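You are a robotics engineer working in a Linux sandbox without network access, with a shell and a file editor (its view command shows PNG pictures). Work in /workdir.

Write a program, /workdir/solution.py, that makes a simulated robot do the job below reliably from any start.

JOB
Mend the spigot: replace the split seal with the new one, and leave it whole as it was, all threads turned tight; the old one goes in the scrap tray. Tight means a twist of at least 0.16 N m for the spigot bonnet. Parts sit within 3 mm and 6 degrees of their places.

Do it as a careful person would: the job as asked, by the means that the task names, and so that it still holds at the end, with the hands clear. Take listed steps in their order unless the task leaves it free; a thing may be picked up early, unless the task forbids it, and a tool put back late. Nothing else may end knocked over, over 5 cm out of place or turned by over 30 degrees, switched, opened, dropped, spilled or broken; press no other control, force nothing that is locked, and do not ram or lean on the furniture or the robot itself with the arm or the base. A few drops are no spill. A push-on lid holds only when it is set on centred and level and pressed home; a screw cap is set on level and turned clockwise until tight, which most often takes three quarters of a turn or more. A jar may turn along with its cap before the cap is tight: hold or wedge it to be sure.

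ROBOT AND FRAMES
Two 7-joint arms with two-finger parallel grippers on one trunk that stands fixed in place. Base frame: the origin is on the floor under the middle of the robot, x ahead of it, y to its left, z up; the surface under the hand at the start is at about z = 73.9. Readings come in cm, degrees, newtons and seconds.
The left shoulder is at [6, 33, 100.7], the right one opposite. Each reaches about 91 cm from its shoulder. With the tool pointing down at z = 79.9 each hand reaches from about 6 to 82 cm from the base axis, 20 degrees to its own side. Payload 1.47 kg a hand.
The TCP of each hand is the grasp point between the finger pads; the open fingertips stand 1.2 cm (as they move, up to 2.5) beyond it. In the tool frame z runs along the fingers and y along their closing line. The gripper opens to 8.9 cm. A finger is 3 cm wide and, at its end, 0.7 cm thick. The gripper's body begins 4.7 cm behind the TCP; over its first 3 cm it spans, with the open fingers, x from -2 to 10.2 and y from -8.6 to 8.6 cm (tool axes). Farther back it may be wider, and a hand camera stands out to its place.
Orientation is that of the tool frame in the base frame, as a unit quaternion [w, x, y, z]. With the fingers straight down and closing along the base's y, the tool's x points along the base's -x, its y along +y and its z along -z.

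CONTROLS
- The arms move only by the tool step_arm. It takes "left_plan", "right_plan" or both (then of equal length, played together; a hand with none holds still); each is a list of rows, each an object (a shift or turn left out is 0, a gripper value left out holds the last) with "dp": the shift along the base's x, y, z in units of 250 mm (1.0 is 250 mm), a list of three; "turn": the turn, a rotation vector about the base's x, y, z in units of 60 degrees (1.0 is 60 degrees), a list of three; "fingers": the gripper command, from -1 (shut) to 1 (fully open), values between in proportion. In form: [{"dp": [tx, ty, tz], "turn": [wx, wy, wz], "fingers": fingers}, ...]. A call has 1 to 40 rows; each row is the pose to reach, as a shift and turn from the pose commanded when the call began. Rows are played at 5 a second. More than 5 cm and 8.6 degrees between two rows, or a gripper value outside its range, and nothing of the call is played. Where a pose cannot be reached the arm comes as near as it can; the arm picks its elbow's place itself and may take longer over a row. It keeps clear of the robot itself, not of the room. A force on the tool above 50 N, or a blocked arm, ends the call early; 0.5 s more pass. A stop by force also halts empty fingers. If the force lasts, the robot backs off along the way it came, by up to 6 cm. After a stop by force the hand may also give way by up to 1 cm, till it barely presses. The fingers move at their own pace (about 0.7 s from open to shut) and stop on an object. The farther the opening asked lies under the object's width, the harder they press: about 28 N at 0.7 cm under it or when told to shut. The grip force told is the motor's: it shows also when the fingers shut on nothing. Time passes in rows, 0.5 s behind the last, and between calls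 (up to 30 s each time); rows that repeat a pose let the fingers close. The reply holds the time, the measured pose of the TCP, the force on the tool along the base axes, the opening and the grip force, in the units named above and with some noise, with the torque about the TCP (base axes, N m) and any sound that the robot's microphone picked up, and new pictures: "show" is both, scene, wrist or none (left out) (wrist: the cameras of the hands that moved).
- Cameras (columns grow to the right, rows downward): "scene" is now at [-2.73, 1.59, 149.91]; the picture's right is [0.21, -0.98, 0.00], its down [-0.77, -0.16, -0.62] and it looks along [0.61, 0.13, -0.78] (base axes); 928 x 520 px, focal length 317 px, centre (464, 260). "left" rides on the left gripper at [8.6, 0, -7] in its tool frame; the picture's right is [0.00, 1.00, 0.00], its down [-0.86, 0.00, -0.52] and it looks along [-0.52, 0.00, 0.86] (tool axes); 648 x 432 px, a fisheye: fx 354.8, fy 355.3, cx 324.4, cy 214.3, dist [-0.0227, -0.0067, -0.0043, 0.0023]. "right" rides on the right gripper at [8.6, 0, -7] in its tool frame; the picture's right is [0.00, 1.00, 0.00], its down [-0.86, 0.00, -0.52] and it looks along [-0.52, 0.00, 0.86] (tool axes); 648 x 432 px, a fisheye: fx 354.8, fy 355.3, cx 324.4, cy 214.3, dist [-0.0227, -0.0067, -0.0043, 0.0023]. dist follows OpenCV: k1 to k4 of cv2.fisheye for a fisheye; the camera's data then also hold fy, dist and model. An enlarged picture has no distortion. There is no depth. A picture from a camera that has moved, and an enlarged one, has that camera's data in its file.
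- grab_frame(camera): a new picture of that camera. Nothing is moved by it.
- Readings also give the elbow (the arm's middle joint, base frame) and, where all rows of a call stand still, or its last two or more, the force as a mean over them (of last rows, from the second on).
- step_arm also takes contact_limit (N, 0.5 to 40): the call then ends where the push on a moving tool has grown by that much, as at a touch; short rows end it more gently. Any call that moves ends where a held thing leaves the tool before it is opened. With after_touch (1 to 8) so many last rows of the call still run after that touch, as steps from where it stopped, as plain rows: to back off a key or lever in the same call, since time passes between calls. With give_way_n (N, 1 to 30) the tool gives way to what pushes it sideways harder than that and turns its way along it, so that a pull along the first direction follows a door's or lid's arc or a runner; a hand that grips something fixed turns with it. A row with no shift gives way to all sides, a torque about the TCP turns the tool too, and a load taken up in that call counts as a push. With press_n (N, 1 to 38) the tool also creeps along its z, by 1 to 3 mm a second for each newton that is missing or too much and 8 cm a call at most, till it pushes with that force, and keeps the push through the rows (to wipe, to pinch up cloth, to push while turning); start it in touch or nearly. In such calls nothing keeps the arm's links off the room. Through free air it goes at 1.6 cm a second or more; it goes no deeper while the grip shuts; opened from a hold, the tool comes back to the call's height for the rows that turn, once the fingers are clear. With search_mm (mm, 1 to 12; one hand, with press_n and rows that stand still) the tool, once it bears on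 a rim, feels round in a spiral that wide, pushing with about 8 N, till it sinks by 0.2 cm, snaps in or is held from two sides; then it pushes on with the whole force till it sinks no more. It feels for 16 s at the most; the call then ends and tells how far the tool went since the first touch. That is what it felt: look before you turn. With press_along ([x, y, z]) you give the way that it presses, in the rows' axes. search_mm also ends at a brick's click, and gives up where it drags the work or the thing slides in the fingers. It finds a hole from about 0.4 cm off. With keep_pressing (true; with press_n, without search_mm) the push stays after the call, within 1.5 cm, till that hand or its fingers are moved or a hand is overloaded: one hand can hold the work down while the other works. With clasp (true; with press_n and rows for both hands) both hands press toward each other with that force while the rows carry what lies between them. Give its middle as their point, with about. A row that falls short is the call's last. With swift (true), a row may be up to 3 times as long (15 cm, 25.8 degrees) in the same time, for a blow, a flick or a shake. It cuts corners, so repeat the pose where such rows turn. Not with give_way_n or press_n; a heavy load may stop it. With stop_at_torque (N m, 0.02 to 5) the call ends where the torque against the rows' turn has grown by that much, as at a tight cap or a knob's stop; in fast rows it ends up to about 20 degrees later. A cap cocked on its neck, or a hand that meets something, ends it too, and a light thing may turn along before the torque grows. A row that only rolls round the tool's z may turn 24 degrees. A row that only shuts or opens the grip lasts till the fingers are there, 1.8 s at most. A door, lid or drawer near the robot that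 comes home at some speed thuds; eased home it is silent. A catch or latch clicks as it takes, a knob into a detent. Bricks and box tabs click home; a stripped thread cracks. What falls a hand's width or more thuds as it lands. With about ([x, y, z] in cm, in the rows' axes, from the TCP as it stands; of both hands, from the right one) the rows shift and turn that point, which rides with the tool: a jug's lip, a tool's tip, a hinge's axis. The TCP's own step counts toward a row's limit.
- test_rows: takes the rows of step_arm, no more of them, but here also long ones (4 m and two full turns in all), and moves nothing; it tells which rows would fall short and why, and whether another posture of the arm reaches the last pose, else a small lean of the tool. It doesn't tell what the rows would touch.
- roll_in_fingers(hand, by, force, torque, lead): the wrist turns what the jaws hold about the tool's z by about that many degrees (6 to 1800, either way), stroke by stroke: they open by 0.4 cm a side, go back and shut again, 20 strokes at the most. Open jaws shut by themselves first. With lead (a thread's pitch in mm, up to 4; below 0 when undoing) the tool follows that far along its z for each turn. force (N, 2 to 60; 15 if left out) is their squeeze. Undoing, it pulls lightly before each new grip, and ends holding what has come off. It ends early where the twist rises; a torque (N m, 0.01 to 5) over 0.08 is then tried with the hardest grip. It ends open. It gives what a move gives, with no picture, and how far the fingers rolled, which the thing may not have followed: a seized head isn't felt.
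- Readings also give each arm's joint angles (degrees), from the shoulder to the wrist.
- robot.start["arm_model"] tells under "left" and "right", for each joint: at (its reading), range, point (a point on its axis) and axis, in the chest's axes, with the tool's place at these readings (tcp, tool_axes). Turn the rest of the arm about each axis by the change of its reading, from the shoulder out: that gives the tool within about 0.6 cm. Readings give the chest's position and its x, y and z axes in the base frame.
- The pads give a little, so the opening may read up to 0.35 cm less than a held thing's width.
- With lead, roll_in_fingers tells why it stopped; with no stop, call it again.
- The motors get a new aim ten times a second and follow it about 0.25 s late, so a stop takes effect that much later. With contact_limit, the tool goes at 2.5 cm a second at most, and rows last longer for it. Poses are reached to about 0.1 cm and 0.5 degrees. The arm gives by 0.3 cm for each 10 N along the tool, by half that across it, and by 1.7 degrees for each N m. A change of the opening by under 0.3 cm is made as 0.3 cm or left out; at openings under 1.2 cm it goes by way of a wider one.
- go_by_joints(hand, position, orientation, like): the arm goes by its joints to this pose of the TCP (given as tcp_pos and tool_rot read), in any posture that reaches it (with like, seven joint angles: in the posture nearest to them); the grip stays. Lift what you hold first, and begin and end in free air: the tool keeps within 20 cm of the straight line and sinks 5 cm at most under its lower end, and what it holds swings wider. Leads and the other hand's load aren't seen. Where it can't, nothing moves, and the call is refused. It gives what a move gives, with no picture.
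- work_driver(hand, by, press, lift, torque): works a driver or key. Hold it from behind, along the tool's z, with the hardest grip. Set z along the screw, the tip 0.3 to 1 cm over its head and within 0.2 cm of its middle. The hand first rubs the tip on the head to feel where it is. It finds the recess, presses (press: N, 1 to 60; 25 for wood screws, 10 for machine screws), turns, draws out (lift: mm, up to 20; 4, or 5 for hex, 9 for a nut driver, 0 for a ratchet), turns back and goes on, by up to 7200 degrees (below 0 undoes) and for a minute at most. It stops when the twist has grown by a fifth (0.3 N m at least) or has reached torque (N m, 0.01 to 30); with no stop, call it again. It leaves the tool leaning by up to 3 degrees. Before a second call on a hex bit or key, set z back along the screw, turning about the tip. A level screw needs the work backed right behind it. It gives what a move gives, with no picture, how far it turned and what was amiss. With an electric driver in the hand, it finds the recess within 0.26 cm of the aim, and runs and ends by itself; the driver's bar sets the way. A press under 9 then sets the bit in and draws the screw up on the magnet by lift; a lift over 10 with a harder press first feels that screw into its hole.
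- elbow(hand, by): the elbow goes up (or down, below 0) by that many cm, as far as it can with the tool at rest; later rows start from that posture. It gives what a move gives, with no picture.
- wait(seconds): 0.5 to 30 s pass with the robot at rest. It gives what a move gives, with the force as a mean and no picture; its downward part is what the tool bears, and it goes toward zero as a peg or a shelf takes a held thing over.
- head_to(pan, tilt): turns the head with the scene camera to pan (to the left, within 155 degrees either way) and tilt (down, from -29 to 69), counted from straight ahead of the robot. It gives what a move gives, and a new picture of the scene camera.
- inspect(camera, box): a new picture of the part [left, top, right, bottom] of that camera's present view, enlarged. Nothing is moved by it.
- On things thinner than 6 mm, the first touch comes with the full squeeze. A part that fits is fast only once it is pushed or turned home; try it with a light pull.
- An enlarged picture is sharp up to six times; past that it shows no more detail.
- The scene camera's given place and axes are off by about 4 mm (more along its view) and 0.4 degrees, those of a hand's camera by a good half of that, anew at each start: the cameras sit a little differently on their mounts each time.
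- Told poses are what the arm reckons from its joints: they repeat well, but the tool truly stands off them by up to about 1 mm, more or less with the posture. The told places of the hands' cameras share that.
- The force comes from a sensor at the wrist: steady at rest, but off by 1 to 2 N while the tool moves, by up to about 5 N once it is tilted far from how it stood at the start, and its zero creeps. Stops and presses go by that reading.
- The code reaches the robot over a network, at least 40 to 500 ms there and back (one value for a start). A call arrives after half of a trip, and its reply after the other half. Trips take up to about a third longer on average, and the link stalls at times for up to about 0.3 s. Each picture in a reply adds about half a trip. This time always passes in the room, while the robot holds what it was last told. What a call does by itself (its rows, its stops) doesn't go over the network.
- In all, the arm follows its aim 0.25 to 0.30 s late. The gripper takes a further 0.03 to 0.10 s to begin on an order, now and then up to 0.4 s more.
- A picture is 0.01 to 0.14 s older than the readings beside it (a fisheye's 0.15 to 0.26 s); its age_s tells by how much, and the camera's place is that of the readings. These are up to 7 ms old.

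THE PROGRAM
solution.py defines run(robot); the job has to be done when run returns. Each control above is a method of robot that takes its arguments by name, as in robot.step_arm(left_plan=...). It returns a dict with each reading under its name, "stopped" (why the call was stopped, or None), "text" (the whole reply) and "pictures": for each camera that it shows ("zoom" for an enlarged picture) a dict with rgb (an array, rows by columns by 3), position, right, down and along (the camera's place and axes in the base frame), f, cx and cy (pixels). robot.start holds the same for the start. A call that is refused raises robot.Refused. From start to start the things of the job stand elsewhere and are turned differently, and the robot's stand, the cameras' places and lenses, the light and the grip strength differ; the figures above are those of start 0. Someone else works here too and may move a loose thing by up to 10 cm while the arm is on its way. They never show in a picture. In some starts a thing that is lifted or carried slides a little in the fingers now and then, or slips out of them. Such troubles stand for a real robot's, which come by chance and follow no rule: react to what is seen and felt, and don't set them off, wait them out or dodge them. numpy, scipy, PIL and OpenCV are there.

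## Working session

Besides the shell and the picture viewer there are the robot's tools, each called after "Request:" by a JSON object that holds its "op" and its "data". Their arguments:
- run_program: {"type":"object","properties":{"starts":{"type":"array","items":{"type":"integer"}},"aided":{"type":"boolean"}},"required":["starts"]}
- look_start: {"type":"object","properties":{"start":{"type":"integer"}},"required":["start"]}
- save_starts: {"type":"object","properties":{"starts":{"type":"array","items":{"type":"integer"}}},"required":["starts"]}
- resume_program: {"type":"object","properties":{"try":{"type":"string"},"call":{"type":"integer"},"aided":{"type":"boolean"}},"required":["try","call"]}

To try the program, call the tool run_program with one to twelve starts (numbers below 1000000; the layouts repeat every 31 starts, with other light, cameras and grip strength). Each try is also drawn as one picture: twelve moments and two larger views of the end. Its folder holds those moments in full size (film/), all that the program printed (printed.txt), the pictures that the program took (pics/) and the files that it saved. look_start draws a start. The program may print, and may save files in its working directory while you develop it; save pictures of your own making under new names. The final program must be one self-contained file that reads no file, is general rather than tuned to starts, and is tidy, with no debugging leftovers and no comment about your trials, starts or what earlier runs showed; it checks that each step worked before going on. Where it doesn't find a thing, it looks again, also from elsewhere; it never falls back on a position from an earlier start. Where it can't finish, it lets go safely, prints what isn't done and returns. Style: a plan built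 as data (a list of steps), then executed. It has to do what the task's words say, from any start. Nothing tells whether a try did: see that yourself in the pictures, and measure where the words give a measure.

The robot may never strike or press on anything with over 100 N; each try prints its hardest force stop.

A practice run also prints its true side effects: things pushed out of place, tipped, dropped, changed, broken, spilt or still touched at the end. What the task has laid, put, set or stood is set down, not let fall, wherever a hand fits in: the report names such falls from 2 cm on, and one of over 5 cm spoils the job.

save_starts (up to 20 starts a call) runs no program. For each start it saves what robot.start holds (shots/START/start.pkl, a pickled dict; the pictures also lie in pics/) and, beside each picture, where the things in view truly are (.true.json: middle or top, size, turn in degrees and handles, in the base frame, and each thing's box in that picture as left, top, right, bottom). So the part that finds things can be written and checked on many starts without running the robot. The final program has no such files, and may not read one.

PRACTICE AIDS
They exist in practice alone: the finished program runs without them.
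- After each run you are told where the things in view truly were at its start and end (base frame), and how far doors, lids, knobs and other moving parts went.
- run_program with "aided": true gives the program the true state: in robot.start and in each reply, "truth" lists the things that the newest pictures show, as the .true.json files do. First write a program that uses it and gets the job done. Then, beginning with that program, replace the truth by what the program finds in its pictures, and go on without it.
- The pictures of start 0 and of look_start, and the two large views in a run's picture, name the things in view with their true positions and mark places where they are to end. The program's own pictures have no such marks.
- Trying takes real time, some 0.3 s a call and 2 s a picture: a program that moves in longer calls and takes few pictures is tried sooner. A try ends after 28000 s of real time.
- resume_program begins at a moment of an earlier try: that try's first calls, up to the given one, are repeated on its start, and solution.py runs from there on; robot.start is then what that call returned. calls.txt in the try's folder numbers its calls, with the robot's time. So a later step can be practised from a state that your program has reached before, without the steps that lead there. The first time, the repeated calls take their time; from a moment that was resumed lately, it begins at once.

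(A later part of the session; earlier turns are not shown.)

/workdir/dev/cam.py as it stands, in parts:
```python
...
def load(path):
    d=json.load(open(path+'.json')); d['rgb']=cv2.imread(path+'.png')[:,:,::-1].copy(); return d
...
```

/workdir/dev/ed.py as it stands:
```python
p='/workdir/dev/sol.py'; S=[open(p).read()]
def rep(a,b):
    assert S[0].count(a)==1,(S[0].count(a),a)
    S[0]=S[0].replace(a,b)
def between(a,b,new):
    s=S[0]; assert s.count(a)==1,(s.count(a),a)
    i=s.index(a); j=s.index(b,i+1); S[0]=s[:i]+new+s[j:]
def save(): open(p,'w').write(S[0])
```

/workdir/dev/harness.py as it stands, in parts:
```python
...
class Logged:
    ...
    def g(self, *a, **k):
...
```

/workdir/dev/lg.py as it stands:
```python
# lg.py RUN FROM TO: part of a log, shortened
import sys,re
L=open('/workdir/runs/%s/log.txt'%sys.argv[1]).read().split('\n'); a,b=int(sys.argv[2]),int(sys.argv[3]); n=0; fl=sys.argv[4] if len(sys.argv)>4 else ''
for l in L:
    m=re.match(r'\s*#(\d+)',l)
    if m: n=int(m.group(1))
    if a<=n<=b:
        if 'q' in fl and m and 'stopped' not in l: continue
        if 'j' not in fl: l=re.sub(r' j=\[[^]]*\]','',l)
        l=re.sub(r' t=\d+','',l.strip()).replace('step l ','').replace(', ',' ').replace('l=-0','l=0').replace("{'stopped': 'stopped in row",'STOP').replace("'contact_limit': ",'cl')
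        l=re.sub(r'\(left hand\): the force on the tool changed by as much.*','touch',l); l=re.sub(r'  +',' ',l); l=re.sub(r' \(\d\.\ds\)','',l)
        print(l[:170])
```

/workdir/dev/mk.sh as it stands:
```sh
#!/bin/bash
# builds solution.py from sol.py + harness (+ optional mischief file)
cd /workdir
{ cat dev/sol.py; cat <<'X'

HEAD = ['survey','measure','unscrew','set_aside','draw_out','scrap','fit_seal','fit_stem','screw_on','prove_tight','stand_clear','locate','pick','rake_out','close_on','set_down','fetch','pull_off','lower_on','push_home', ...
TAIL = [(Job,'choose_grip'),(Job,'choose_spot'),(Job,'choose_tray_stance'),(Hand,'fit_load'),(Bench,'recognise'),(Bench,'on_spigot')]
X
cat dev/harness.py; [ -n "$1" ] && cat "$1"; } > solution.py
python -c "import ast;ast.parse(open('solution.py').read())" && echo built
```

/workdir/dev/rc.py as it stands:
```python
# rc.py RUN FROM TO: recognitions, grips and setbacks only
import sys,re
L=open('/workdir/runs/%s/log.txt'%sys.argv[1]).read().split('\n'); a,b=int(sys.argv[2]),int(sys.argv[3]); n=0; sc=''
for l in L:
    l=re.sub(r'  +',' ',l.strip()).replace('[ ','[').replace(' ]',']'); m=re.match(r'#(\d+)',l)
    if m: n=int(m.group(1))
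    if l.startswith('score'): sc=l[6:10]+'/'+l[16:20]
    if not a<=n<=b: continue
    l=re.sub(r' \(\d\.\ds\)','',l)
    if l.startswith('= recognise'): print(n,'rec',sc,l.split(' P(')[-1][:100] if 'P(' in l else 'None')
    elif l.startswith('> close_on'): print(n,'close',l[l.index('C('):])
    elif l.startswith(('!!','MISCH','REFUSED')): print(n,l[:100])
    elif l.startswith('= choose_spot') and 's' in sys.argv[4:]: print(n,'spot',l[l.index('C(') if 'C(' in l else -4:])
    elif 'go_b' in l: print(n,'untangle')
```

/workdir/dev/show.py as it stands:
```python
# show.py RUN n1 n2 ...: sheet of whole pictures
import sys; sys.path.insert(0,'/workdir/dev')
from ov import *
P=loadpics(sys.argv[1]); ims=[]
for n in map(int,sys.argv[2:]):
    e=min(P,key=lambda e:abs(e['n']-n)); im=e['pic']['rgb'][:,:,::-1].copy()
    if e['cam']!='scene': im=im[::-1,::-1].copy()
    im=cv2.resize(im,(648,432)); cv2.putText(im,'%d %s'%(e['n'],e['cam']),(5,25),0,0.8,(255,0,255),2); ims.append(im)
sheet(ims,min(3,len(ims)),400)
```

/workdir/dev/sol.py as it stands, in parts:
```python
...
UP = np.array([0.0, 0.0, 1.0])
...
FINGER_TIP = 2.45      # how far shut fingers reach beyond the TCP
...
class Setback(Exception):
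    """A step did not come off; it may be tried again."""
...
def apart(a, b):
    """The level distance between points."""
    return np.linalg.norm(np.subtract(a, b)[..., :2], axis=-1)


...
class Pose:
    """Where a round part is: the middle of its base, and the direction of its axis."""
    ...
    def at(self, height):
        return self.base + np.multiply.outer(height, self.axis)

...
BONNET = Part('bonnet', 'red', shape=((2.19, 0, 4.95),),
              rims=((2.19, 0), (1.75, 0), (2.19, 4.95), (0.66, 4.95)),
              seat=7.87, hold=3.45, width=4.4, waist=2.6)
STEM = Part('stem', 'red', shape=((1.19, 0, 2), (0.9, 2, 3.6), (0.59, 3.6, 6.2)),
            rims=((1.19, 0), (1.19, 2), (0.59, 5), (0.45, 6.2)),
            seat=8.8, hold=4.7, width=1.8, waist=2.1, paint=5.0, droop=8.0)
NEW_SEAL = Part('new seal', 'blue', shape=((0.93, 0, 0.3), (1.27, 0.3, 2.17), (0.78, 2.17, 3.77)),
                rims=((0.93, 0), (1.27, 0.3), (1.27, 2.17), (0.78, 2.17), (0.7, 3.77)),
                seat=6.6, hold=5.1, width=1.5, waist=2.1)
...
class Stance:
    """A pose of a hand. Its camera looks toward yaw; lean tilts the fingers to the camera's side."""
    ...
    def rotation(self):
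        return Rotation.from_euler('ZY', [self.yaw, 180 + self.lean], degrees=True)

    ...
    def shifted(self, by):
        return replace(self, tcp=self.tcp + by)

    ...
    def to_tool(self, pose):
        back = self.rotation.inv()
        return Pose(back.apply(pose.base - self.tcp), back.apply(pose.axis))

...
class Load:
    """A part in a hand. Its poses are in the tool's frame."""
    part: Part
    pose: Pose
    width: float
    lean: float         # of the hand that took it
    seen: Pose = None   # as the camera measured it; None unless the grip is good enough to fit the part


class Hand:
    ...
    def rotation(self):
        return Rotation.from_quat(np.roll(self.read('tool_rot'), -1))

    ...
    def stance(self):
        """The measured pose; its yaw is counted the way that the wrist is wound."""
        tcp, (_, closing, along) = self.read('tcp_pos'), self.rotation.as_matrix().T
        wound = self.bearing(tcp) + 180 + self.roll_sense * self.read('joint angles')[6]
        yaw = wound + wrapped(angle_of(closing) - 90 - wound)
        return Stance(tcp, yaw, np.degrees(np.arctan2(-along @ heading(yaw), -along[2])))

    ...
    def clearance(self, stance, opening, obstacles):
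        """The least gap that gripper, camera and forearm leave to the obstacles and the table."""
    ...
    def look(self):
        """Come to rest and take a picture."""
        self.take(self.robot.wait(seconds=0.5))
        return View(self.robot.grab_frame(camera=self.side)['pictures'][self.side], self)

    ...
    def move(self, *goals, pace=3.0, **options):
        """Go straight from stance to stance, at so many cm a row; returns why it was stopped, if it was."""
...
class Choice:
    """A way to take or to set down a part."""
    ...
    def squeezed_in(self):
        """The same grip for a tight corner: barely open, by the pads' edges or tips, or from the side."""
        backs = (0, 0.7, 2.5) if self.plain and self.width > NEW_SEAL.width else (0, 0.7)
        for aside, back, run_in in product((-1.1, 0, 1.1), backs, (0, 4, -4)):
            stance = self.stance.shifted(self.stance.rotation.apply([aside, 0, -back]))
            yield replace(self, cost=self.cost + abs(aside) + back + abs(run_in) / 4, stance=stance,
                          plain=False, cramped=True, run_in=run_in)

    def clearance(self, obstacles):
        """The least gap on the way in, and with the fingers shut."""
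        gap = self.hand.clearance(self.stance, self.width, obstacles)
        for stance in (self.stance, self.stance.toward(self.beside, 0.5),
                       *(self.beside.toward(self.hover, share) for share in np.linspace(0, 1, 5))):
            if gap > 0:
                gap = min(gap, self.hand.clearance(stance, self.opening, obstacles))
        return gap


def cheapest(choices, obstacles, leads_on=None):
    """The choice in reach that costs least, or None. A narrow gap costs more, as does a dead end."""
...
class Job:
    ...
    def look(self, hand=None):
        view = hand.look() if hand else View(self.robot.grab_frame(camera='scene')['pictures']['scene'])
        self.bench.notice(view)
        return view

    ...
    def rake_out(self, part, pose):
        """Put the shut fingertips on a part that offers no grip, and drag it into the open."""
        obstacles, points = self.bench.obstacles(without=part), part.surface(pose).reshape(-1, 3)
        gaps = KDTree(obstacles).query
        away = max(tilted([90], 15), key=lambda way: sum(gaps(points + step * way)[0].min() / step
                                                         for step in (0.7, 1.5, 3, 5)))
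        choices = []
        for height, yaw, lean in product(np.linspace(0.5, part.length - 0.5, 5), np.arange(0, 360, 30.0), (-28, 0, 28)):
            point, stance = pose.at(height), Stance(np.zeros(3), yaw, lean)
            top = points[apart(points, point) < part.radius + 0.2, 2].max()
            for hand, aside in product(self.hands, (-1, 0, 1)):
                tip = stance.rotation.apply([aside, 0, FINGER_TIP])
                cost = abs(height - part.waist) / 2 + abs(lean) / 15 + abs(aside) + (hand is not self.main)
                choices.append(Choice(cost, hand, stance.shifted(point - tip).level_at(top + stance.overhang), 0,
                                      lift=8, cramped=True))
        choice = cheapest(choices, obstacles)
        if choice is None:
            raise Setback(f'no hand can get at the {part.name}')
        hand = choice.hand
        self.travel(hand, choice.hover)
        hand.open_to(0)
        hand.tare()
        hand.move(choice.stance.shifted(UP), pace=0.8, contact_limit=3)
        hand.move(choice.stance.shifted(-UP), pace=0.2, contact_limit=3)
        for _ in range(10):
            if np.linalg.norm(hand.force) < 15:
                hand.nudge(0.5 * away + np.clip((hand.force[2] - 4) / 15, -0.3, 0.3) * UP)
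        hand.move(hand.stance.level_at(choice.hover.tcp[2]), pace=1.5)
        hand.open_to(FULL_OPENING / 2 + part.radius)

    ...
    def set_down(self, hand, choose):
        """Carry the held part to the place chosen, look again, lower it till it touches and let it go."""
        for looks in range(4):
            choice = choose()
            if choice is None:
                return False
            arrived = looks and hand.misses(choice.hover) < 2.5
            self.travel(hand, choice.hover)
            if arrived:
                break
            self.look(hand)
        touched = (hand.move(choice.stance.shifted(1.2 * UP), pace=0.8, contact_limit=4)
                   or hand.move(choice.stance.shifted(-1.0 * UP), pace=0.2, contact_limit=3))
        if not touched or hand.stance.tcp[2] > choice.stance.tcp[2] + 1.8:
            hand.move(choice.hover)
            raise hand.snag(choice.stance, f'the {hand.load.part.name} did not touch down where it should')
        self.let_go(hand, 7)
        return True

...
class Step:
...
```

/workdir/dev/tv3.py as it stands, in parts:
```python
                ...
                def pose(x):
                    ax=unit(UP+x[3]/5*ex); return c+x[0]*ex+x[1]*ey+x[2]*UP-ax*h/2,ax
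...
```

Request:
{"op": "run_program", "data": {"starts": [14,16], "aided": true}}

```text
start 14: the program ran to its end; ended at 747 s after 331 calls; force stops 0; side effects: bt bonnet is still touched; picture: runs/023_start14/film.png
truly, at the start (base frame, cm): new seal middle [42.9, 13.9, 75.9], turned -53.0 degrees; spigot stem middle [55.0, 15.0, 85.9], turned -90.0 degrees; spigot bonnet middle [55.0, 15.0, 84.4], turned -90.0 degrees; scrap top [63.4, 0.5, 74.4], turned 42.0 degrees; scrap tray middle [63.4, 0.5, 75.1], turned 42.0 degrees
truly, at the end (base frame, cm): spigot stem middle [55.0, 15.0, 85.9], turned 74.0 degrees; spigot bonnet middle [59.7, 40.0, 79.3], turned -97.0 degrees; split seal middle [63.6, 0.2, 75.7], turned 43.0 degrees; scrap top [63.5, 0.4, 74.4], turned 41.0 degrees; wheel chute middle [63.5, 67.5, 77.3], turned -90.0 degrees; granola name card middle [55.5, 68.9, 76.1], turned -90.0 degrees; dispenser knob middle [48.9, 68.9, 76.2], turned -90.0 degrees; wheel chute middle [63.5, 76.5, 77.3], turned -90.0 degrees; almonds name card middle [55.5, 76.5, 76.1], turned -90.0 degrees; portion wheel middle [37.2, 68.0, 76.1], turned -90.0 degrees; drying rest middle [50.0, 76.5, 74.9], turned -90.0 degrees; dispenser knob middle [48.9, 76.5, 76.2], turned -90.0 degrees; scrap tray middle [63.5, 0.4, 75.1], turned 41.0 degrees; spigot leaflet middle [85.4, 6.9, 87.3], turned -91.0 degrees
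Setback: dropped on purpose.
Setback: dropped on purpose.
Setback: dropped on purpose.
Setback: dropped on purpose.
Setback: the bonnet did not touch down where it should.
Setback: the bonnet did not touch down where it should.
Setback: the bonnet did not touch down where it should.
Setback: the bonnet did not touch down where it should.
Setback: the bonnet did not touch down where it should.
Setback: the bonnet did not touch down where it should.
Setback: the bonnet did not touch down where it should.
Setback: the bonnet did not touch down where it should.
Setback: the bonnet did not touch down where it should.
Setback: the bonnet did not touch down where it should.
Setback: the bonnet did not touch down where it should.
Not done: screw the bonnet on (the bonnet did not touch down where it should); check that the bonnet is tight; clear the hands (the bonnet did not touch down where it should).
calls 331 time 747 cpu 46

start 16: the program ran to its end; ended at 425 s after 164 calls; force stops 0; side effects: bt bonnet on the floor; picture: runs/023_start16/film.png
truly, at the start (base frame, cm): new seal middle [54.1, -3.9, 75.9], turned -133.0 degrees; spigot stem middle [70.0, 10.0, 85.9], turned -90.0 degrees; spigot bonnet middle [70.0, 10.0, 84.4], turned -90.0 degrees; scrap top [55.0, 10.2, 74.4], turned -97.0 degrees
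truly, at the end (base frame, cm): new seal middle [54.1, -3.9, 75.9], turned -133.0 degrees; spigot stem middle [70.0, 10.0, 85.9], turned -90.0 degrees; spigot bonnet middle [249.5, 13.9, 2.2], turned 169.0 degrees; scrap top [55.0, 10.2, 74.4], turned -97.0 degrees; portion wheel middle [52.2, 63.0, 76.1], turned -90.0 degrees; dispenser knob middle [63.9, 63.9, 76.2], turned -90.0 degrees; portion wheel middle [52.2, 71.5, 76.1], turned -90.0 degrees; granola name card middle [70.5, 63.9, 76.1], turned -90.0 degrees; dispenser knob middle [63.9, 71.5, 76.2], turned -90.0 degrees; drying rest middle [65.0, 71.5, 74.9], turned -90.0 degrees
Setback: dropped on purpose.
Not done: set the bonnet aside (the bonnet is nowhere to be seen); lift the stem out; set the stem aside; pull the split seal out; put the split seal in the scrap tray; push the new seal home; put the stem back; screw the bonnet on; check that the bonnet is tight.
calls 164 time 425 cpu 8
```

```bash
cd /workdir; grep -n "did not touch" runs/023_start14/log.txt | head -2; python dev/rc.py 023_start14 265 310 | cut -c1-220 | head -50
```

```text
476:      !! set_down Setback the bonnet did not touch down where it should
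487:      !! set_down Setback the bonnet did not touch down where it should
276 !! set_down Setback the bonnet did not touch down where it should
281 !! set_down Setback the bonnet did not touch down where it should
286 !! set_down Setback the bonnet did not touch down where it should
291 !! set_down Setback the bonnet did not touch down where it should
301 !! set_down Setback the bonnet did not touch down where it should
306 !! set_down Setback the bonnet did not touch down where it should
```

```bash
cd /workdir; python dev/lg.py 023_start14 246 290 | cut -c1-200 | head -90
```

```text
#246 p=[59.32 18.62 93.52] y=270 l=-7 F=[-0.3 0.3 0.0] T=0.01 o=6.67
#247 wait l p=[59.32 18.62 93.52] y=270 l=-7 F=[-0.2 0.4 0.0] T=0.00 o=6.67 {'seconds': 1.5}
> screw_on
> lower_on bonnet 15.00 8.85
> fetch bonnet
> pick bonnet
> locate bonnet
#249 look left
score 0.21 next 0.18 least 0.60
score 0.24 next 0.21 least 0.38
= recognise bonnet None
= choose_grip bonnet C(3.6 left S([59.32 19.72 79.95] y90 l0) w4.4 CRAMPED 0)
#250 p=[59.32 18.62 93.52] y=270 l=-7 F=[-0.2 0.3 0.1] T=0.00 o=5.35
#251 p=[59.29 19.53 93.97] y=119 l=-1 F=[-0.5 0.1 0.4] T=-0.01 o=5.35
#252 p=[59.27 19.78 88.49] y=90 l=0 F=[-0.3 0.3 0.3] T=-0.01 o=5.35
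#254 look left
score 0.46 next 0.45 least 0.60
score 0.46 next 0.45 least 0.38
= recognise bonnet P([52.36 26.18 76.19] [0.82 0.57 0. ]) err [ 0.11 -0.12 -0.01] tilt 90
= locate P([52.36 26.18 76.19] [0.82 0.57 0. ]) err [ 0.11 -0.12 -0.01] tilt 90
= choose_grip bonnet C(3.7 left S([54.97 27.97 77.25] y214 l-28) w4.4)
#255 p=[59.28 19.77 88.52] y=90 l=0 F=[-0.3 0.4 0.1] T=0.00 o=6.96
#256 p=[55.0 27.93 86.1] y=215 l=-28 F=[0.1 -0.7 -0.1] T=-0.01 o=6.96
#257 p=[54.98 27.92 85.96] y=215 l=-28 F=[0.2 -0.5 0.1] T=-0.01 o=6.96
#259 look left
score 0.74 next 0.69 least 0.60
score 0.72 next 0.71 least 0.38
= recognise bonnet P([56.28 29.04 76.19] [-0.84 -0.54 0. ]) err [-0.1 -0.01 -0.01] tilt 90
= choose_grip bonnet C(3.1 left S([53.62 27.32 77.25] y33 l-28) w4.4)
#260 p=[53.89 27.42 90.9] y=69 l=-28 F=[-0.3 1.0 0.4] T=-0.06 o=6.96
#261 p=[53.64 27.3 85.98] y=33 l=-28 F=[0.0 0.7 -0.5] T=-0.07 o=6.96
#263 look left
score 0.77 next 0.60 least 0.60
score 0.79 next 0.58 least 0.38
= recognise bonnet P([56.45 29.12 76.19] [-0.84 -0.54 0. ]) err [ 0.07 0.08 -0.01] tilt 90
#264 p=[53.73 27.45 85.98] y=33 l=-28 F=[0.1 0.8 -0.2] T=-0.07 o=6.96
> close_on bonnet P([56.45 29.12 76.19] [-0.84 -0.54 0. ]) C(3.1 left S([53.79 27.41 77.25] y33 l-28) w4.4)
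#265 p=[53.83 27.4 77.32] y=33 l=-28 F=[0.0 1.0 -0.3] T=-0.08 o=6.96 {cl6}
#267 look left
#268 p=[53.82 27.4 77.32] y=33 l=-28 F=[-0.1 0.9 -0.2] T=-0.09 o=4.36
#269 p=[53.75 27.45 80.13] y=33 l=-28 F=[0.2 0.9 -0.6] T=-0.08 o=4.29
= pick left
> set_down left .
= choose_spot bonnet C(2.8 left S([54.51 31.01 77.14] y63 l62) w4.3)
#270 p=[54.61 30.94 81.75] y=63 l=0 F=[-0.3 0.3 -0.2] T=0.00 o=4.29
#271 p=[54.37 31.05 81.58] y=63 l=62 F=[1.5 -0.9 -1.7] T=-0.17 o=4.29
#272 p=[54.64 31.06 81.7] y=63 l=62 F=[1.3 -1.2 -1.6] T=-0.15 o=4.29
#274 look left
= choose_spot bonnet C(2.1 left S([54.52 31.01 77.14] y63 l62) w4.3)
#275 p=[54.54 30.94 79.12] y=63 l=62 F=[1.3 -0.9 -2.1] T=-0.14 o=4.29 {cl4} STOP 6 touch
#276 p=[54.54 31.04 81.66] y=63 l=62 F=[1.4 -0.8 -1.5] T=-0.14 o=4.29
!! set_down Setback the bonnet did not touch down where it should
> screw_on
> lower_on bonnet 15.00 8.85
> fetch bonnet
> set_down left .
= choose_spot bonnet C(2.9 left S([54.52 37. 77.14] y63 l62) w4.3)
#277 p=[54.49 37.03 81.61] y=63 l=62 F=[1.1 -1.2 -1.9] T=-0.13 o=4.29
#279 look left
= choose_spot bonnet C(2.3 left S([54.52 37. 77.14] y63 l62) w4.3)
#280 p=[54.5 36.95 79.1] y=63 l=62 F=[1.3 -1.0 -1.7] T=-0.13 o=4.29 {cl4} STOP 6 touch
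#281 p=[54.54 37.04 81.66] y=63 l=62 F=[1.2 -1.4 -1.5] T=-0.16 o=4.29
!! set_down Setback the bonnet did not touch down where it should
> screw_on
> lower_on bonnet 15.00 8.85
> fetch bonnet
> set_down left .
= choose_spot bonnet C(3.4 left S([54.52 43. 77.14] y63 l62) w4.3)
#282 p=[54.46 42.98 81.61] y=63 l=62 F=[1.0 -1.1 -2.0] T=-0.12 o=4.29
#284 look left
= choose_spot bonnet C(2.7 left S([54.52 43. 77.14] y63 l62) w4.3)
#285 p=[54.6 42.98 79.11] y=63 l=62 F=[1.2 -1.0 -1.1] T=-0.13 o=4.29 {cl4} STOP 6 touch
#286 p=[54.52 43.06 81.63] y=63 l=62 F=[1.2 -1.0 -1.6] T=-0.13 o=4.29
!! set_down Setback the bonnet did not touch down where it should
> screw_on
> lower_on bonnet 15.00 8.85
> fetch bonnet
> set_down left .
= choose_spot bonnet C(3.6 left S([52.52 49. 77.14] y63 l62) w4.3)
#287 p=[52.49 48.92 81.6] y=63 l=62 F=[1.2 -1.2 -1.9] T=-0.14 o=4.29
#289 look left
= choose_spot bonnet C(2.8 left S([52.52 49. 77.14] y63 l62) w4.3)
#290 p=[52.5 48.96 79.24] y=63 l=62 F=[1.0 -1.2 -1.6] T=-0.11 o=4.29 {cl4} STOP 5 touch
```

```bash
cd /workdir; python dev/show.py 023_start14 263 267 274 279; python - <<'X'
import pickle
P=pickle.load(open('runs/023_start14/pics.pkl','rb'))
for p in P:
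    if p['n'] in (263,267,274,279,284):
        for t in p['truth']:
            if t['name']=='spigot bonnet': print(p['n'],p['pos'],t)
X
```

```text
263 [53.64 27.3  85.98] {'name': 'spigot bonnet', 'centre': [54.3, 27.7, 76.2], 'size': [4.4, 4.4, 5.0], 'yaw': 123.0, 'tilt': 90, 'foot_top_z': [73.3, 79.1]}
267 [53.83 27.4  77.32] {'name': 'spigot bonnet', 'centre': [54.3, 27.7, 76.2], 'size': [4.4, 4.4, 5.0], 'yaw': 123.0, 'tilt': 90, 'foot_top_z': [73.3, 79.1]}
274 [54.58 30.99 81.67] {'name': 'spigot bonnet', 'centre': [52.8, 28.1, 79.6], 'size': [4.4, 4.4, 5.0], 'yaw': -131.0, 'tilt': 18, 'foot_top_z': [76.4, 82.7]}
279 [54.49 37.02 81.61] {'name': 'spigot bonnet', 'centre': [52.7, 34.1, 79.5], 'size': [4.4, 4.4, 5.0], 'yaw': -131.0, 'tilt': 18, 'foot_top_z': [76.4, 82.6]}
284 [54.46 42.98 81.62] {'name': 'spigot bonnet', 'centre': [52.7, 40.1, 79.5], 'size': [4.4, 4.4, 5.0], 'yaw': -131.0, 'tilt': 18, 'foot_top_z': [76.4, 82.7]}
```

View /tmp/a.png

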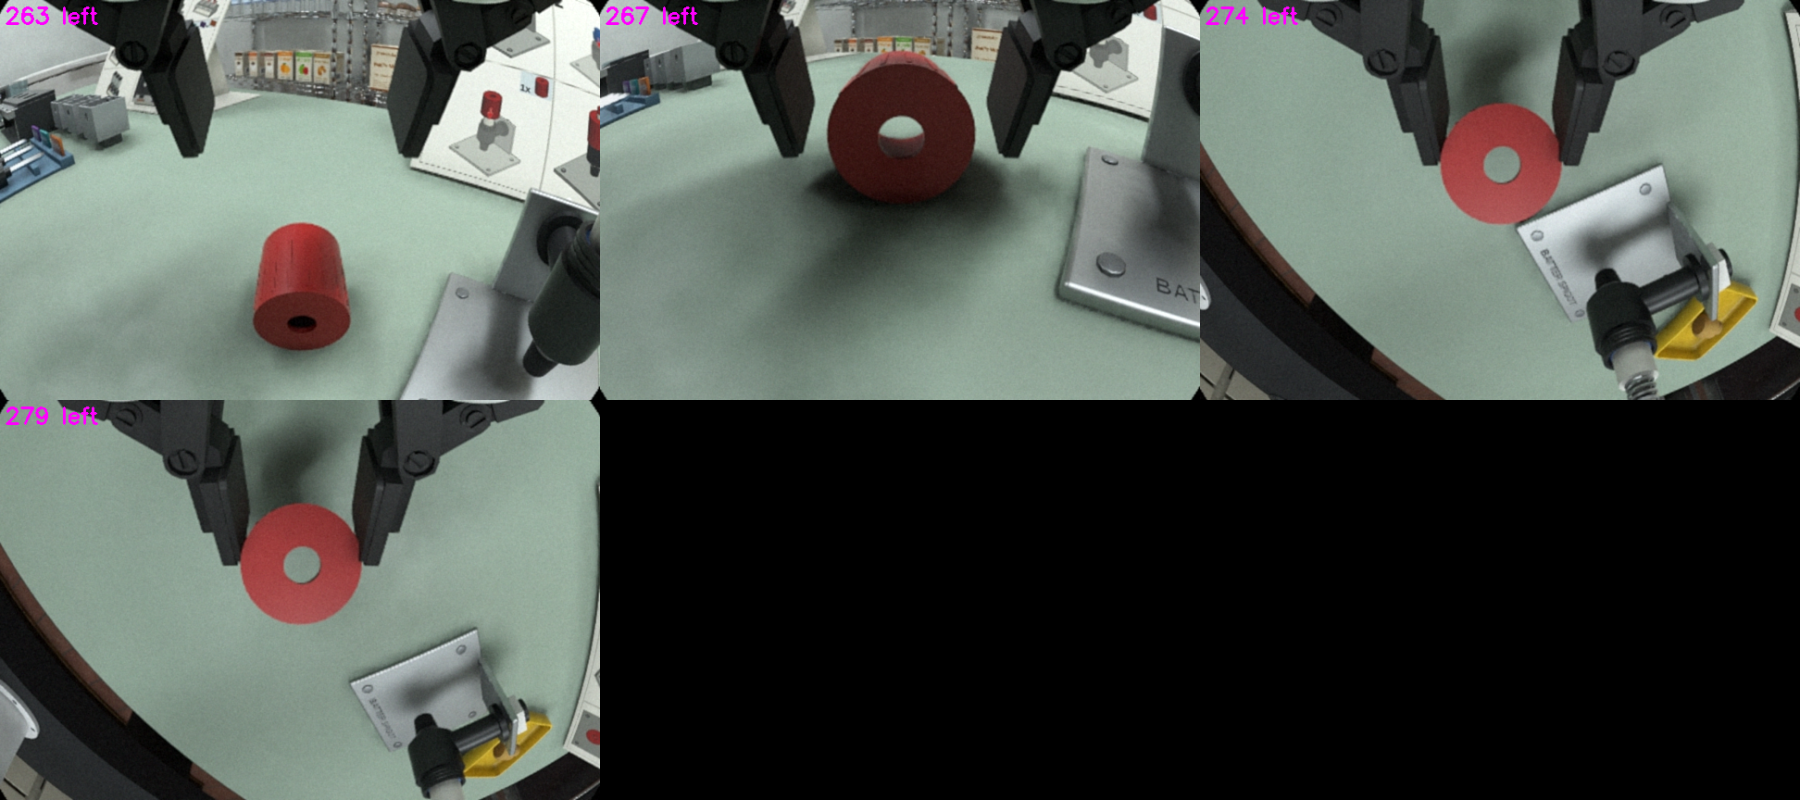

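```bash
cd /workdir/dev; cat > /tmp/e1.py <<'X'
from ed import *
rep("""    seen: Pose = None   # as the camera measured it; None unless the grip is good enough to fit the part
""", """    seen: Pose = None   # as the camera measured it; None unless the grip is good enough to fit the part
    sag: float = 0.0    # how much too early it last touched down
""")
rep("""                   or hand.move(choice.stance.shifted(-1.0 * UP), pace=0.2, contact_limit=3))
        if not touched or hand.stance.tcp[2] > choice.stance.tcp[2] + 1.8:
""", """                   or hand.move(choice.stance.shifted(-2.5 * UP), pace=0.2, contact_limit=3))
        sag, hand.load.sag = hand.load.sag, hand.stance.tcp[2] - choice.stance.tcp[2]
        slid = abs(hand.load.sag - sag) < 0.5  # the same early touch at two places is no obstacle
        if not touched or (hand.load.sag > 1.8 and not slid):
""")
save()
X
PYTHONPATH=. python /tmp/e1.py
ls ../shots | head -3; python - <<'X'
import pickle,glob
s=pickle.load(open(glob.glob('/workdir/shots/*/start.pkl')[0],'rb'))
m=s['arm_model']
print({k:{'point':[m[k]['point'][0]],'axis':m[k]['axis'],'tool_axes':m[k]['tool_axes']} for k in ('left','right')})
X
sed -n 136,146p ../runs/022_start16/calls.txt | cut -c1-150
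```

```text
0
1
10
{'left': {'point': [[6.0, 33.0, 0.0]], 'axis': [[0.0, 0.0, -1.0], [-0.8417, 0.5399, 0.0], [0.1948, 0.3037, -0.9326], [-0.4509, 0.8722, 0.1899], [-0.892, -0.4478, -0.0611], [-0.4486, 0.8937, -0.0004], [0.0002, 0.0005, 1.0]], 'tool_axes': [[-1.0, -0.0003, 0.0002], [-0.0003, 1.0, -0.0005], [-0.0002, -0.0005, -1.0]]}, 'right': {'point': [[6.0, -33.0, 0.0]], 'axis': [[0.0, 0.0, 1.0], [-0.4538, 0.8911, 0.0], [0.1156, 0.0589, 0.9915], [-0.6367, 0.7706, 0.0285], [0.762, 0.6345, -0.1296], [-0.6398, 0.7685, 0.0002], [0.0, 0.0002, -1.0]], 'tool_axes': [[-1.0, 0.0, 0.0], [0.0, 1.0, 0.0002], [0.0, 0.0002, -1.0]]}}
136 357.3 s wait
137 357.5 s grab_frame
138 363.2 s step_arm
139 366.8 s step_arm
140 368.3 s step_arm
141 370.1 s step_arm
142 372.3 s wait
143 373.4 s wait
144 373.6 s grab_frame
145 379.9 s step_arm
146 382.1 s step_arm
```

```bash
cd /workdir/dev; cat > res1.py <<'X'


# ======================= dev: resume in the middle =======================
_MODEL = {'left': {'point': [[6.0, 33.0, 0.0]], 'axis': [[0, 0, -1.0]] + [[0, 0, 1.0]] * 6, 'tool_axes': [[0, 0, -1.0]] * 3},
          'right': {'point': [[6.0, -33.0, 0.0]], 'axis': [[0, 0, 1.0]] + [[0, 0, -1.0]] * 6, 'tool_axes': [[0, 0, -1.0]] * 3}}
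def mischief(g):
    global PLAN
    g.start = dict(g.start); g.start['arm_model'] = _MODEL; g.start.setdefault('chest position', [0, 0, 100.7])
    def setup(job):
        b = job.bench
        b.spigot = np.array(STATE['spigot']); b.tray = Pose(*map(np.array, STATE['tray'])); b.fitted = STATE['fitted']
        b.loose = {k: Pose(np.array(v[0], float), np.array(v[1], float)) for k, v in STATE['loose'].items()}
        job.main.mount = np.array(STATE['mount'])
        job.look(); job.look(job.main)
        b.bare |= (apart(b.cells, b.spigot + [-8, 10, 0]) < 25)
    PLAN = [Step('setup', setup)] + PLAN[STATE['first']:STATE['last']]
STATE = dict(spigot=[70.02, 10.02, 74.], tray=([55.16, 11.45, 74.], [0.02, 1., 0.]), fitted=[], mount=[0.02, 0.14, 0.4, -0.02, 0.01, 0.],
             loose={BONNET: ([76.1, -6, 76.2], [0, -1, 0]), STEM: ([64, 23.9, 74], [0, 0, 1]), NEW_SEAL: ([71.6, 7.9, 74], [0, 0, 1])}, first=8, last=9)
X
bash mk.sh dev/res1.py
```

```text
built
```

Request:
{"op": "resume_program", "data": {"try": "022_start16", "call": 142, "aided": true}}

```text
start 16: the program ran to its end; ended at 1746 s after 794 calls; force stops 0; side effects: none; picture: runs/024_start16/film.png
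truly, at the start (base frame, cm): new seal middle [54.1, -3.9, 75.9], turned -133.0 degrees; spigot stem middle [70.0, 10.0, 85.9], turned -90.0 degrees; spigot bonnet middle [70.0, 10.0, 84.4], turned -90.0 degrees; scrap top [55.0, 10.2, 74.4], turned -97.0 degrees
truly, at the end (base frame, cm): new seal middle [72.1, 7.7, 75.8], turned 19.0 degrees; spigot stem middle [64.0, 23.9, 77.1], turned -90.0 degrees; spigot bonnet middle [76.1, -8.4, 76.2], turned 91.0 degrees; split seal middle [55.3, 10.1, 75.7], turned 87.0 degrees; scrap top [55.0, 10.2, 74.4], turned -97.0 degrees; portion wheel middle [52.2, 63.0, 76.1], turned -90.0 degrees; dispenser knob middle [63.9, 63.9, 76.2], turned -90.0 degrees; portion wheel middle [52.2, 71.5, 76.1], turned -90.0 degrees; granola name card middle [70.5, 63.9, 76.1], turned -90.0 degrees; dispenser knob middle [63.9, 71.5, 76.2], turned -90.0 degrees; drying rest middle [65.0, 71.5, 74.9], turned -90.0 degrees
Setback: the new seal offers no sure grip.
Setback: the new seal offers no sure grip.
Setback: the new seal offers no sure grip.
Setback: the new seal offers no sure grip.
Setback: the new seal offers no sure grip.
Setback: the new seal offers no sure grip.
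Not done: push the new seal home (the new seal offers no sure grip).
calls 794 time 1746 cpu 44
```

```bash
cd /workdir; python dev/lg.py 024_start16 1 62 | cut -c1-190 | head -110
```

```text
#1 look scene
#3 look left
> fit_seal new seal
> lower_on new seal 9.05 8.45
> fetch new seal
> pick new seal
> locate new seal
#5 look left
= recognise new seal None
= choose_grip new seal C(15.8 right S([71.6 5.74 77.08] y270 l50) w2.5 CRAMPED 4)
#6 p=[52.5 37.9 104.18] y=300 l=-5 F=[-0.5 -0.1 0.0] T=-0.01 o=5.71
#7 p=[48.01 45.05 105.98] y=307 l=0 F=[-0.7 0.2 0.0] T=-0.01 o=5.71
#8 step r p=[48.0 -44.98 105.99] y=115 l=0 F=[0.0 -0.1 -0.5] T=0.00 o=3.47
#9 elbo r p=[47.99 -44.97 105.96] y=115 l=0 F=[-0.2 0.0 -0.4] T=0.00 o=3.47 {'by': 15}
#10 step r p=[70.01 -1.26 87.87] y=260 l=0 F=[-0.2 -0.2 -0.2] T=0.00 o=3.47
#11 step r p=[69.99 -1.27 86.97] y=260 l=0 F=[-0.5 0.0 0.1] T=0.00 o=3.47
#12 step r p=[71.65 1.72 85.59] y=270 l=50 F=[1.1 0.6 0.9] T=0.13 o=3.47
#14 look right
score 0.64 next 0.39 least 0.60
score 0.64 next 0.39 least 0.38
= recognise new seal P([72.58 5.85 75.72] [-0.16 0.99 0. ]) err [-0.03 -0.09 -0.08] tilt 90
= locate P([72.58 5.85 75.72] [-0.16 0.99 0. ]) err [-0.03 -0.09 -0.08] tilt 90
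= choose_grip new seal None
> rake_out new seal P([72.58 5.85 75.72] [-0.16 0.99 0. ])
#15 step r p=[71.53 1.71 85.59] y=270 l=12 F=[0.4 -0.1 0.0] T=0.00 o=3.47
#16 step r p=[71.31 2.0 85.9] y=242 l=7 F=[-0.1 0.4 -0.7] T=-0.01 o=3.47
#17 step r p=[71.28 3.09 86.11] y=162 l=10 F=[0.4 0.9 0.2] T=-0.03 o=3.47
#18 step r p=[71.14 3.07 88.19] y=162 l=10 F=[-0.1 0.5 -0.2] T=-0.01 o=3.47
#19 step r p=[71.15 3.06 88.17] y=162 l=10 F=[0.0 0.4 -0.2] T=-0.01 o=3.47
#20 step r p=[71.07 2.95 88.16] y=161 l=10 F=[-0.1 0.3 -0.2] T=-0.01 o=3.47
#21 step r p=[70.96 2.93 88.17] y=160 l=9 F=[0.0 0.3 -0.4] T=-0.01 o=3.47
#22 step r p=[70.89 2.89 88.08] y=160 l=9 F=[0.2 0.3 -0.2] T=0.00 o=3.47
#23 step r p=[70.81 2.88 88.14] y=159 l=9 F=[-0.4 0.6 0.3] T=0.00 o=3.47
#24 step r p=[70.63 2.71 89.65] y=159 l=9 F=[0.0 0.4 -0.3] T=-0.02 o=3.47
#25 step r p=[48.02 -44.95 106.07] y=159 l=9 F=[0.0 0.8 -0.1] T=-0.01 o=3.47
#26 go_b r p=[48.01 -44.96 106.07] y=164 l=0 F=[-0.5 0.1 -0.3] T=0.00 o=3.47 {'position': [48.0 -44.99 106.0] 'orientation': [8.492999758910659e-18 -0.9903342737785115 0.
#27 step r p=[71.43 4.59 87.77] y=60 l=-28 F=[0.7 1.0 0.3] T=0.02 o=3.47
#28 step r p=[71.51 4.6 87.77] y=60 l=-28 F=[0.4 1.0 0.4] T=0.00 o=0.00
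#29 step r p=[71.46 4.53 80.89] y=60 l=-28 F=[0.8 0.8 0.7] T=0.03 o=0.00 {cl3}
#30 step r p=[71.51 4.65 78.8] y=60 l=-28 F=[0.8 0.7 0.7] T=0.02 o=0.00 {cl3}
#31 step r p=[71.61 4.14 78.63] y=60 l=-28 F=[0.5 1.4 0.5] T=-0.01 o=0.00
#32 step r p=[71.75 3.62 78.34] y=60 l=-28 F=[0.6 0.9 0.5] T=0.01 o=0.00
#33 step r p=[71.87 3.19 78.05] y=60 l=-28 F=[0.6 0.8 0.4] T=0.02 o=0.00
#34 step r p=[71.99 2.69 77.85] y=60 l=-28 F=[0.8 1.1 0.5] T=0.01 o=0.00
#35 step r p=[72.12 2.19 77.53] y=60 l=-28 F=[0.6 0.6 0.8] T=0.03 o=0.00
#36 step r p=[72.23 1.75 77.36] y=60 l=-28 F=[0.4 0.8 0.6] T=0.00 o=0.00
#37 step r p=[72.37 1.24 77.05] y=60 l=-28 F=[0.4 0.8 0.6] T=0.01 o=0.00
#38 step r p=[72.51 0.77 76.82] y=60 l=-28 F=[0.5 0.9 1.0] T=0.03 o=0.00
#39 step r p=[72.67 0.43 76.81] y=60 l=-28 F=[0.3 2.5 3.2] T=0.02 o=0.00
#40 step r p=[72.8 -0.06 76.81] y=60 l=-28 F=[0.3 2.8 4.5] T=0.02 o=0.00
#41 step r p=[72.77 -0.24 87.56] y=60 l=-28 F=[0.9 0.9 0.6] T=0.01 o=0.00
#42 step r p=[72.76 -0.23 87.54] y=60 l=-28 F=[0.8 0.9 0.7] T=0.01 o=5.71
> locate new seal
#44 look right
score 0.63 next 0.38 least 0.60
score 0.65 next 0.36 least 0.38
= recognise new seal P([72.67 5.94 75.72] [-0.18 0.98 0. ]) err [ 0.03 -0. -0.08] tilt 90
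= locate P([72.67 5.94 75.72] [-0.18 0.98 0. ]) err [ 0.03 -0. -0.08] tilt 90
= choose_grip new seal None
> rake_out new seal P([72.67 5.94 75.72] [-0.18 0.98 0. ])
#45 step r p=[71.56 4.72 87.86] y=60 l=-28 F=[0.9 0.7 0.6] T=0.03 o=5.71
#46 step r p=[71.56 4.72 87.86] y=60 l=-28 F=[0.7 0.7 0.7] T=0.02 o=0.00
#47 step r p=[71.61 4.64 80.9] y=60 l=-28 F=[0.5 1.0 0.3] T=-0.01 o=0.00 {cl3}
#48 step r p=[71.54 4.72 78.81] y=60 l=-28 F=[0.8 0.9 0.3] T=0.01 o=0.00 {cl3}
#49 step r p=[71.65 4.19 78.56] y=60 l=-28 F=[0.6 0.4 1.2] T=0.00 o=0.00
#50 step r p=[71.76 3.73 78.27] y=60 l=-28 F=[0.5 1.0 0.4] T=0.01 o=0.00
#51 step r p=[71.86 3.22 77.99] y=60 l=-28 F=[0.9 0.6 0.4] T=0.04 o=0.00
#52 step r p=[72.03 2.74 77.77] y=60 l=-28 F=[0.6 0.8 0.5] T=0.01 o=0.00
#53 step r p=[72.18 2.27 77.42] y=60 l=-28 F=[0.6 0.9 0.6] T=0.01 o=0.00
#54 step r p=[72.29 1.86 77.2] y=60 l=-28 F=[0.7 0.9 0.6] T=0.02 o=0.00
#55 step r p=[72.41 1.34 76.87] y=60 l=-28 F=[0.7 0.6 0.4] T=0.03 o=0.00
#56 step r p=[72.58 0.91 76.82] y=60 l=-28 F=[-0.2 2.0 3.6] T=0.00 o=0.00
#57 step r p=[72.68 0.56 76.8] y=60 l=-28 F=[-0.4 3.1 4.5] T=0.00 o=0.00
#58 step r p=[72.85 0.05 76.8] y=60 l=-28 F=[0.0 3.0 4.5] T=0.01 o=0.00
#59 step r p=[72.88 -0.11 87.63] y=60 l=-28 F=[0.3 1.0 0.6] T=-0.01 o=0.00
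#60 step r p=[72.87 -0.09 87.65] y=60 l=-28 F=[0.5 0.9 0.6] T=0.00 o=5.71
> locate new seal
#62 look right
score 0.62 next 0.37 least 0.60
score 0.64 next 0.35 least 0.38
= recognise new seal P([72.68 5.91 75.72] [-0.18 0.98 0. ]) err [ 0.04 -0.04 -0.08] tilt 90
= locate P([72.68 5.91 75.72] [-0.18 0.98 0. ]) err [ 0.04 -0.04 -0.08] tilt 90
= choose_grip new seal None
> rake_out new seal P([72.68 5.91 75.72] [-0.18 0.98 0. ])
```

```bash
cd /workdir/dev; cat t12.py; grep -n "squeezed_in" sol.py
```

```text
# how many resting poses near the spigot offer a grip?
from ov import *
import pickle,time
from multiprocessing import Pool
start=pickle.load(open(sorted(__import__('glob').glob('/workdir/shots/*/start.pkl'))[0],'rb'))
class R: pass
r=R(); r.start=start
job=Job(r); b=job.bench; b.spigot=np.array([60,10,74.]); b.bare[(b.cells[...,0]>30)&(b.cells[...,0]<76)&(abs(b.cells[...,1]-10)<45)]=True
b.tray=Pose(np.array([55,-12,74.]),heading(30.))
def one(seed):
    rng=np.random.default_rng(seed); part=(BONNET,STEM,NEW_SEAL)[seed%3]
    b.fitted={BONNET:[OLD_SEAL,STEM],STEM:[OLD_SEAL],NEW_SEAL:[]}[part]
    while True:
        c=b.spigot+rng.uniform(-9,9,3)*[1,1,0]; axis=UP if rng.random()<0.3 else tilted([90+part.droop],1)[rng.integers(360)]
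        p=Pose(c-part.length/2*axis,axis); p=Pose(p.base+(b.floor(c)-part.surface(p)[...,2].min())*UP,axis)
        o=b.obstacles(); s=part.surface(p,8).reshape(-1,3); o=o[apart(o,c)<6]
        a=(o-p.base)@axis; d=np.linalg.norm(o-p.at(a),axis=1)
        if not any(((d<r+0.15)&(a>lo-0.15)&(a<hi+0.15)).any() for r,lo,hi in part.shape) and (apart(c,b.spigot)>2 or p.lying and part is not BONNET): break
    t=time.time(); g=job.choose_grip(part,p)
    return part.name,c[:2]-b.spigot[:2],axis,0 if g is None else 1 if g.cramped else 2,time.time()-t
if __name__=='__main__':
    with Pool(2) as pool: O=pool.map(one,range(450))
    im=np.full((600,1800,3),255,np.uint8)
    for k,name in enumerate(('bonnet','stem','new seal')):
        o=[x for x in O if x[0]==name]; print(name,np.bincount([x[3] for x in o],minlength=3),'time %.2f max %.2f'%(np.median([x[4] for x in o]),max(x[4] for x in o)))
        P=lambda c:(int(300+600*k+30*c[0]),int(300-30*c[1]))
        cv2.circle(im,P((0,0)),58,(0,0,0),1); cv2.line(im,P((6.2,-3)),P((6.2,3)),(0,0,0),2); cv2.line(im,P((2,0)),P((8,0)),(0,0,0),2)
        for _,c,a,g,_ in o:
            col=[(0,0,255),(0,160,255),(0,180,0)][g]; cv2.circle(im,P(c),6,col,-1); cv2.line(im,P(c),P(c+a[:2]),col,2)
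    cv2.imwrite('/tmp/a.png',im)
804:    def squeezed_in(self):
984:        for choices in roomy, (tight for choice in roomy for tight in choice.squeezed_in()):
```

```bash
cd /workdir/dev; python t12.py; cat > /tmp/e1.py <<'X'
from ed import *
between("    def squeezed_in(self):", "    def clearance(self, obstacles):", '''    def squeezed_in(self, pose):
        """The like grips for a tight corner: barely open, by the pads' edges or tips, or from the side."""
        backs = (0, 0.7, 2.5) if self.plain and self.width > NEW_SEAL.width else (0, 0.7)
        shifts = [self.stance.rotation.apply([aside, 0, -back]) for aside, back in product((-1.1, 0, 1.1), backs)]
        if pose.lying and abs(self.stance.to_tool(pose).axis[1]) < 0.5:
            shifts += [slide * pose.axis * [1, 1, 0] for slide in (-2.2, -1.5, 1.5, 2.2)]
        for shift, run_in in product(shifts, (0, 4, -4)):
            yield replace(self, cost=self.cost + np.linalg.norm(shift) + abs(run_in) / 4,
                          stance=self.stance.shifted(shift), plain=False, cramped=True, run_in=run_in)

''')
rep("choice.squeezed_in())", "choice.squeezed_in(pose))")
between("        choices = []\n        for height, yaw, lean in product(np.linspace(0.5", "        choice = cheapest(choices, obstacles)\n        if choice is None:\n            raise Setback(f'no hand", '''        choices, heights = [], np.linspace(0.8, part.length - 0.8, 5)
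        for height, yaw, lean in product(heights, np.arange(0, 360, 30.0), (0, -28, 28, 50)):
            point, stance = pose.at(height), Stance(np.zeros(3), yaw, lean)
            point[2] = points[apart(points, point) < part.radius + 0.2, 2].max()
            for hand, aside in product(self.hands, [-1.5 * np.sign(lean)] if lean else (-1, 0, 1)):
                tip = stance.rotation.apply([aside, 0, FINGER_TIP])
                cost = abs(height - part.waist) / 2 + abs(lean) / 15 + abs(aside) + (hand is not self.main)
                choices.append(Choice(cost, hand, stance.shifted(point - tip), 0, lift=8, cramped=True))
''')
save()
X
PYTHONPATH=. python /tmp/e1.py; python - <<'X'
import sys; sys.path.insert(0,'/workdir/dev')
from sol import *
for lean in (-28,28,50):
    s=Stance(np.zeros(3),0,lean); print(lean, s.rotation.apply([-1.5*np.sign(lean),0,FINGER_TIP]), s.rotation.apply([1.5*np.sign(lean),0,FINGER_TIP]), s.overhang)
X
python t12.py
```

```text
bonnet [  1   9 140] time 0.05 max 0.99
stem [ 10  23 117] time 0.06 max 2.06
new seal [ 12  18 120] time 0.06 max 1.84
-28 [-0.17421606  0.         -2.86742895] [ 2.47462672  0.         -1.45901426] 2.8674289466832077
28 [ 0.17421606  0.         -2.86742895] [-2.47462672  0.         -1.45901426] 2.8674289466832077
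50 [-0.91262747  0.         -2.72389631] [-2.8409903   0.         -0.42576298] 2.7238963084104886
bonnet [  1   9 140] time 0.05 max 1.29
stem [  9  24 117] time 0.06 max 1.95
new seal [ 10  20 120] time 0.06 max 1.85
```

View /tmp/a.png

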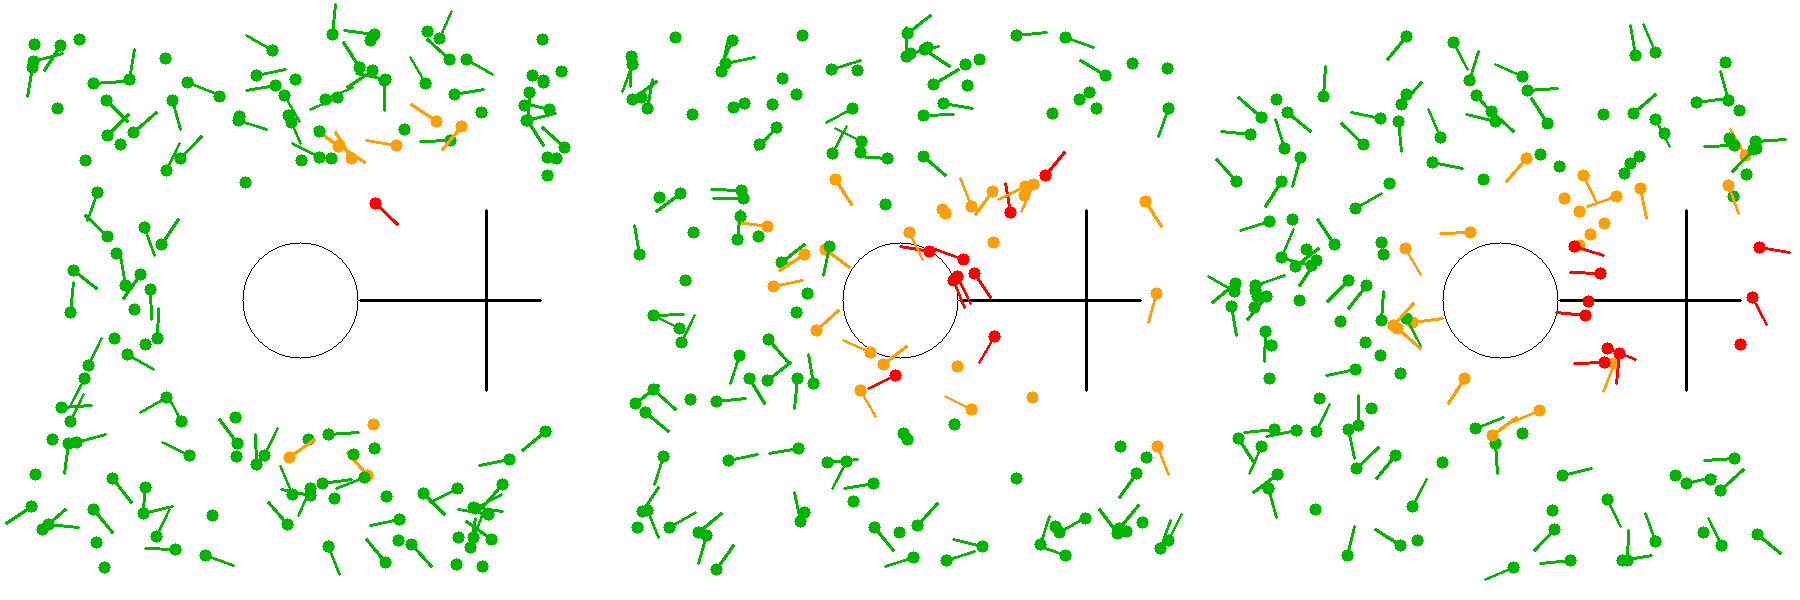

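```bash
cd /workdir/dev; sed -i 's/^STATE = /ATTEMPTS = 2\nSTATE = /' res1.py; bash mk.sh dev/res1.py
```

```text
built
```

Request:
{"op": "resume_program", "data": {"try": "022_start16", "call": 142, "aided": true}}

```text
start 16: the program ran to its end; ended at 471 s after 54 calls; force stops 0; side effects: none; picture: runs/025_start16/film.png
truly, at the start (base frame, cm): new seal middle [54.1, -3.9, 75.9], turned -133.0 degrees; spigot stem middle [70.0, 10.0, 85.9], turned -90.0 degrees; spigot bonnet middle [70.0, 10.0, 84.4], turned -90.0 degrees; scrap top [55.0, 10.2, 74.4], turned -97.0 degrees
truly, at the end (base frame, cm): new seal middle [71.9, 7.7, 75.8], turned 16.0 degrees; spigot stem middle [64.0, 23.9, 77.1], turned -90.0 degrees; spigot bonnet middle [76.1, -8.4, 76.2], turned 91.0 degrees; split seal middle [55.3, 10.1, 75.7], turned 87.0 degrees; scrap top [55.0, 10.2, 74.4], turned -97.0 degrees; portion wheel middle [52.2, 63.0, 76.1], turned -90.0 degrees; dispenser knob middle [63.9, 63.9, 76.2], turned -90.0 degrees; portion wheel middle [52.2, 71.5, 76.1], turned -90.0 degrees; granola name card middle [70.5, 63.9, 76.1], turned -90.0 degrees; dispenser knob middle [63.9, 71.5, 76.2], turned -90.0 degrees; drying rest middle [65.0, 71.5, 74.9], turned -90.0 degrees
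Setback: no hand can get at the new seal.
Setback: no hand can get at the new seal.
Not done: push the new seal home (no hand can get at the new seal).
calls 54 time 471 cpu 5
```

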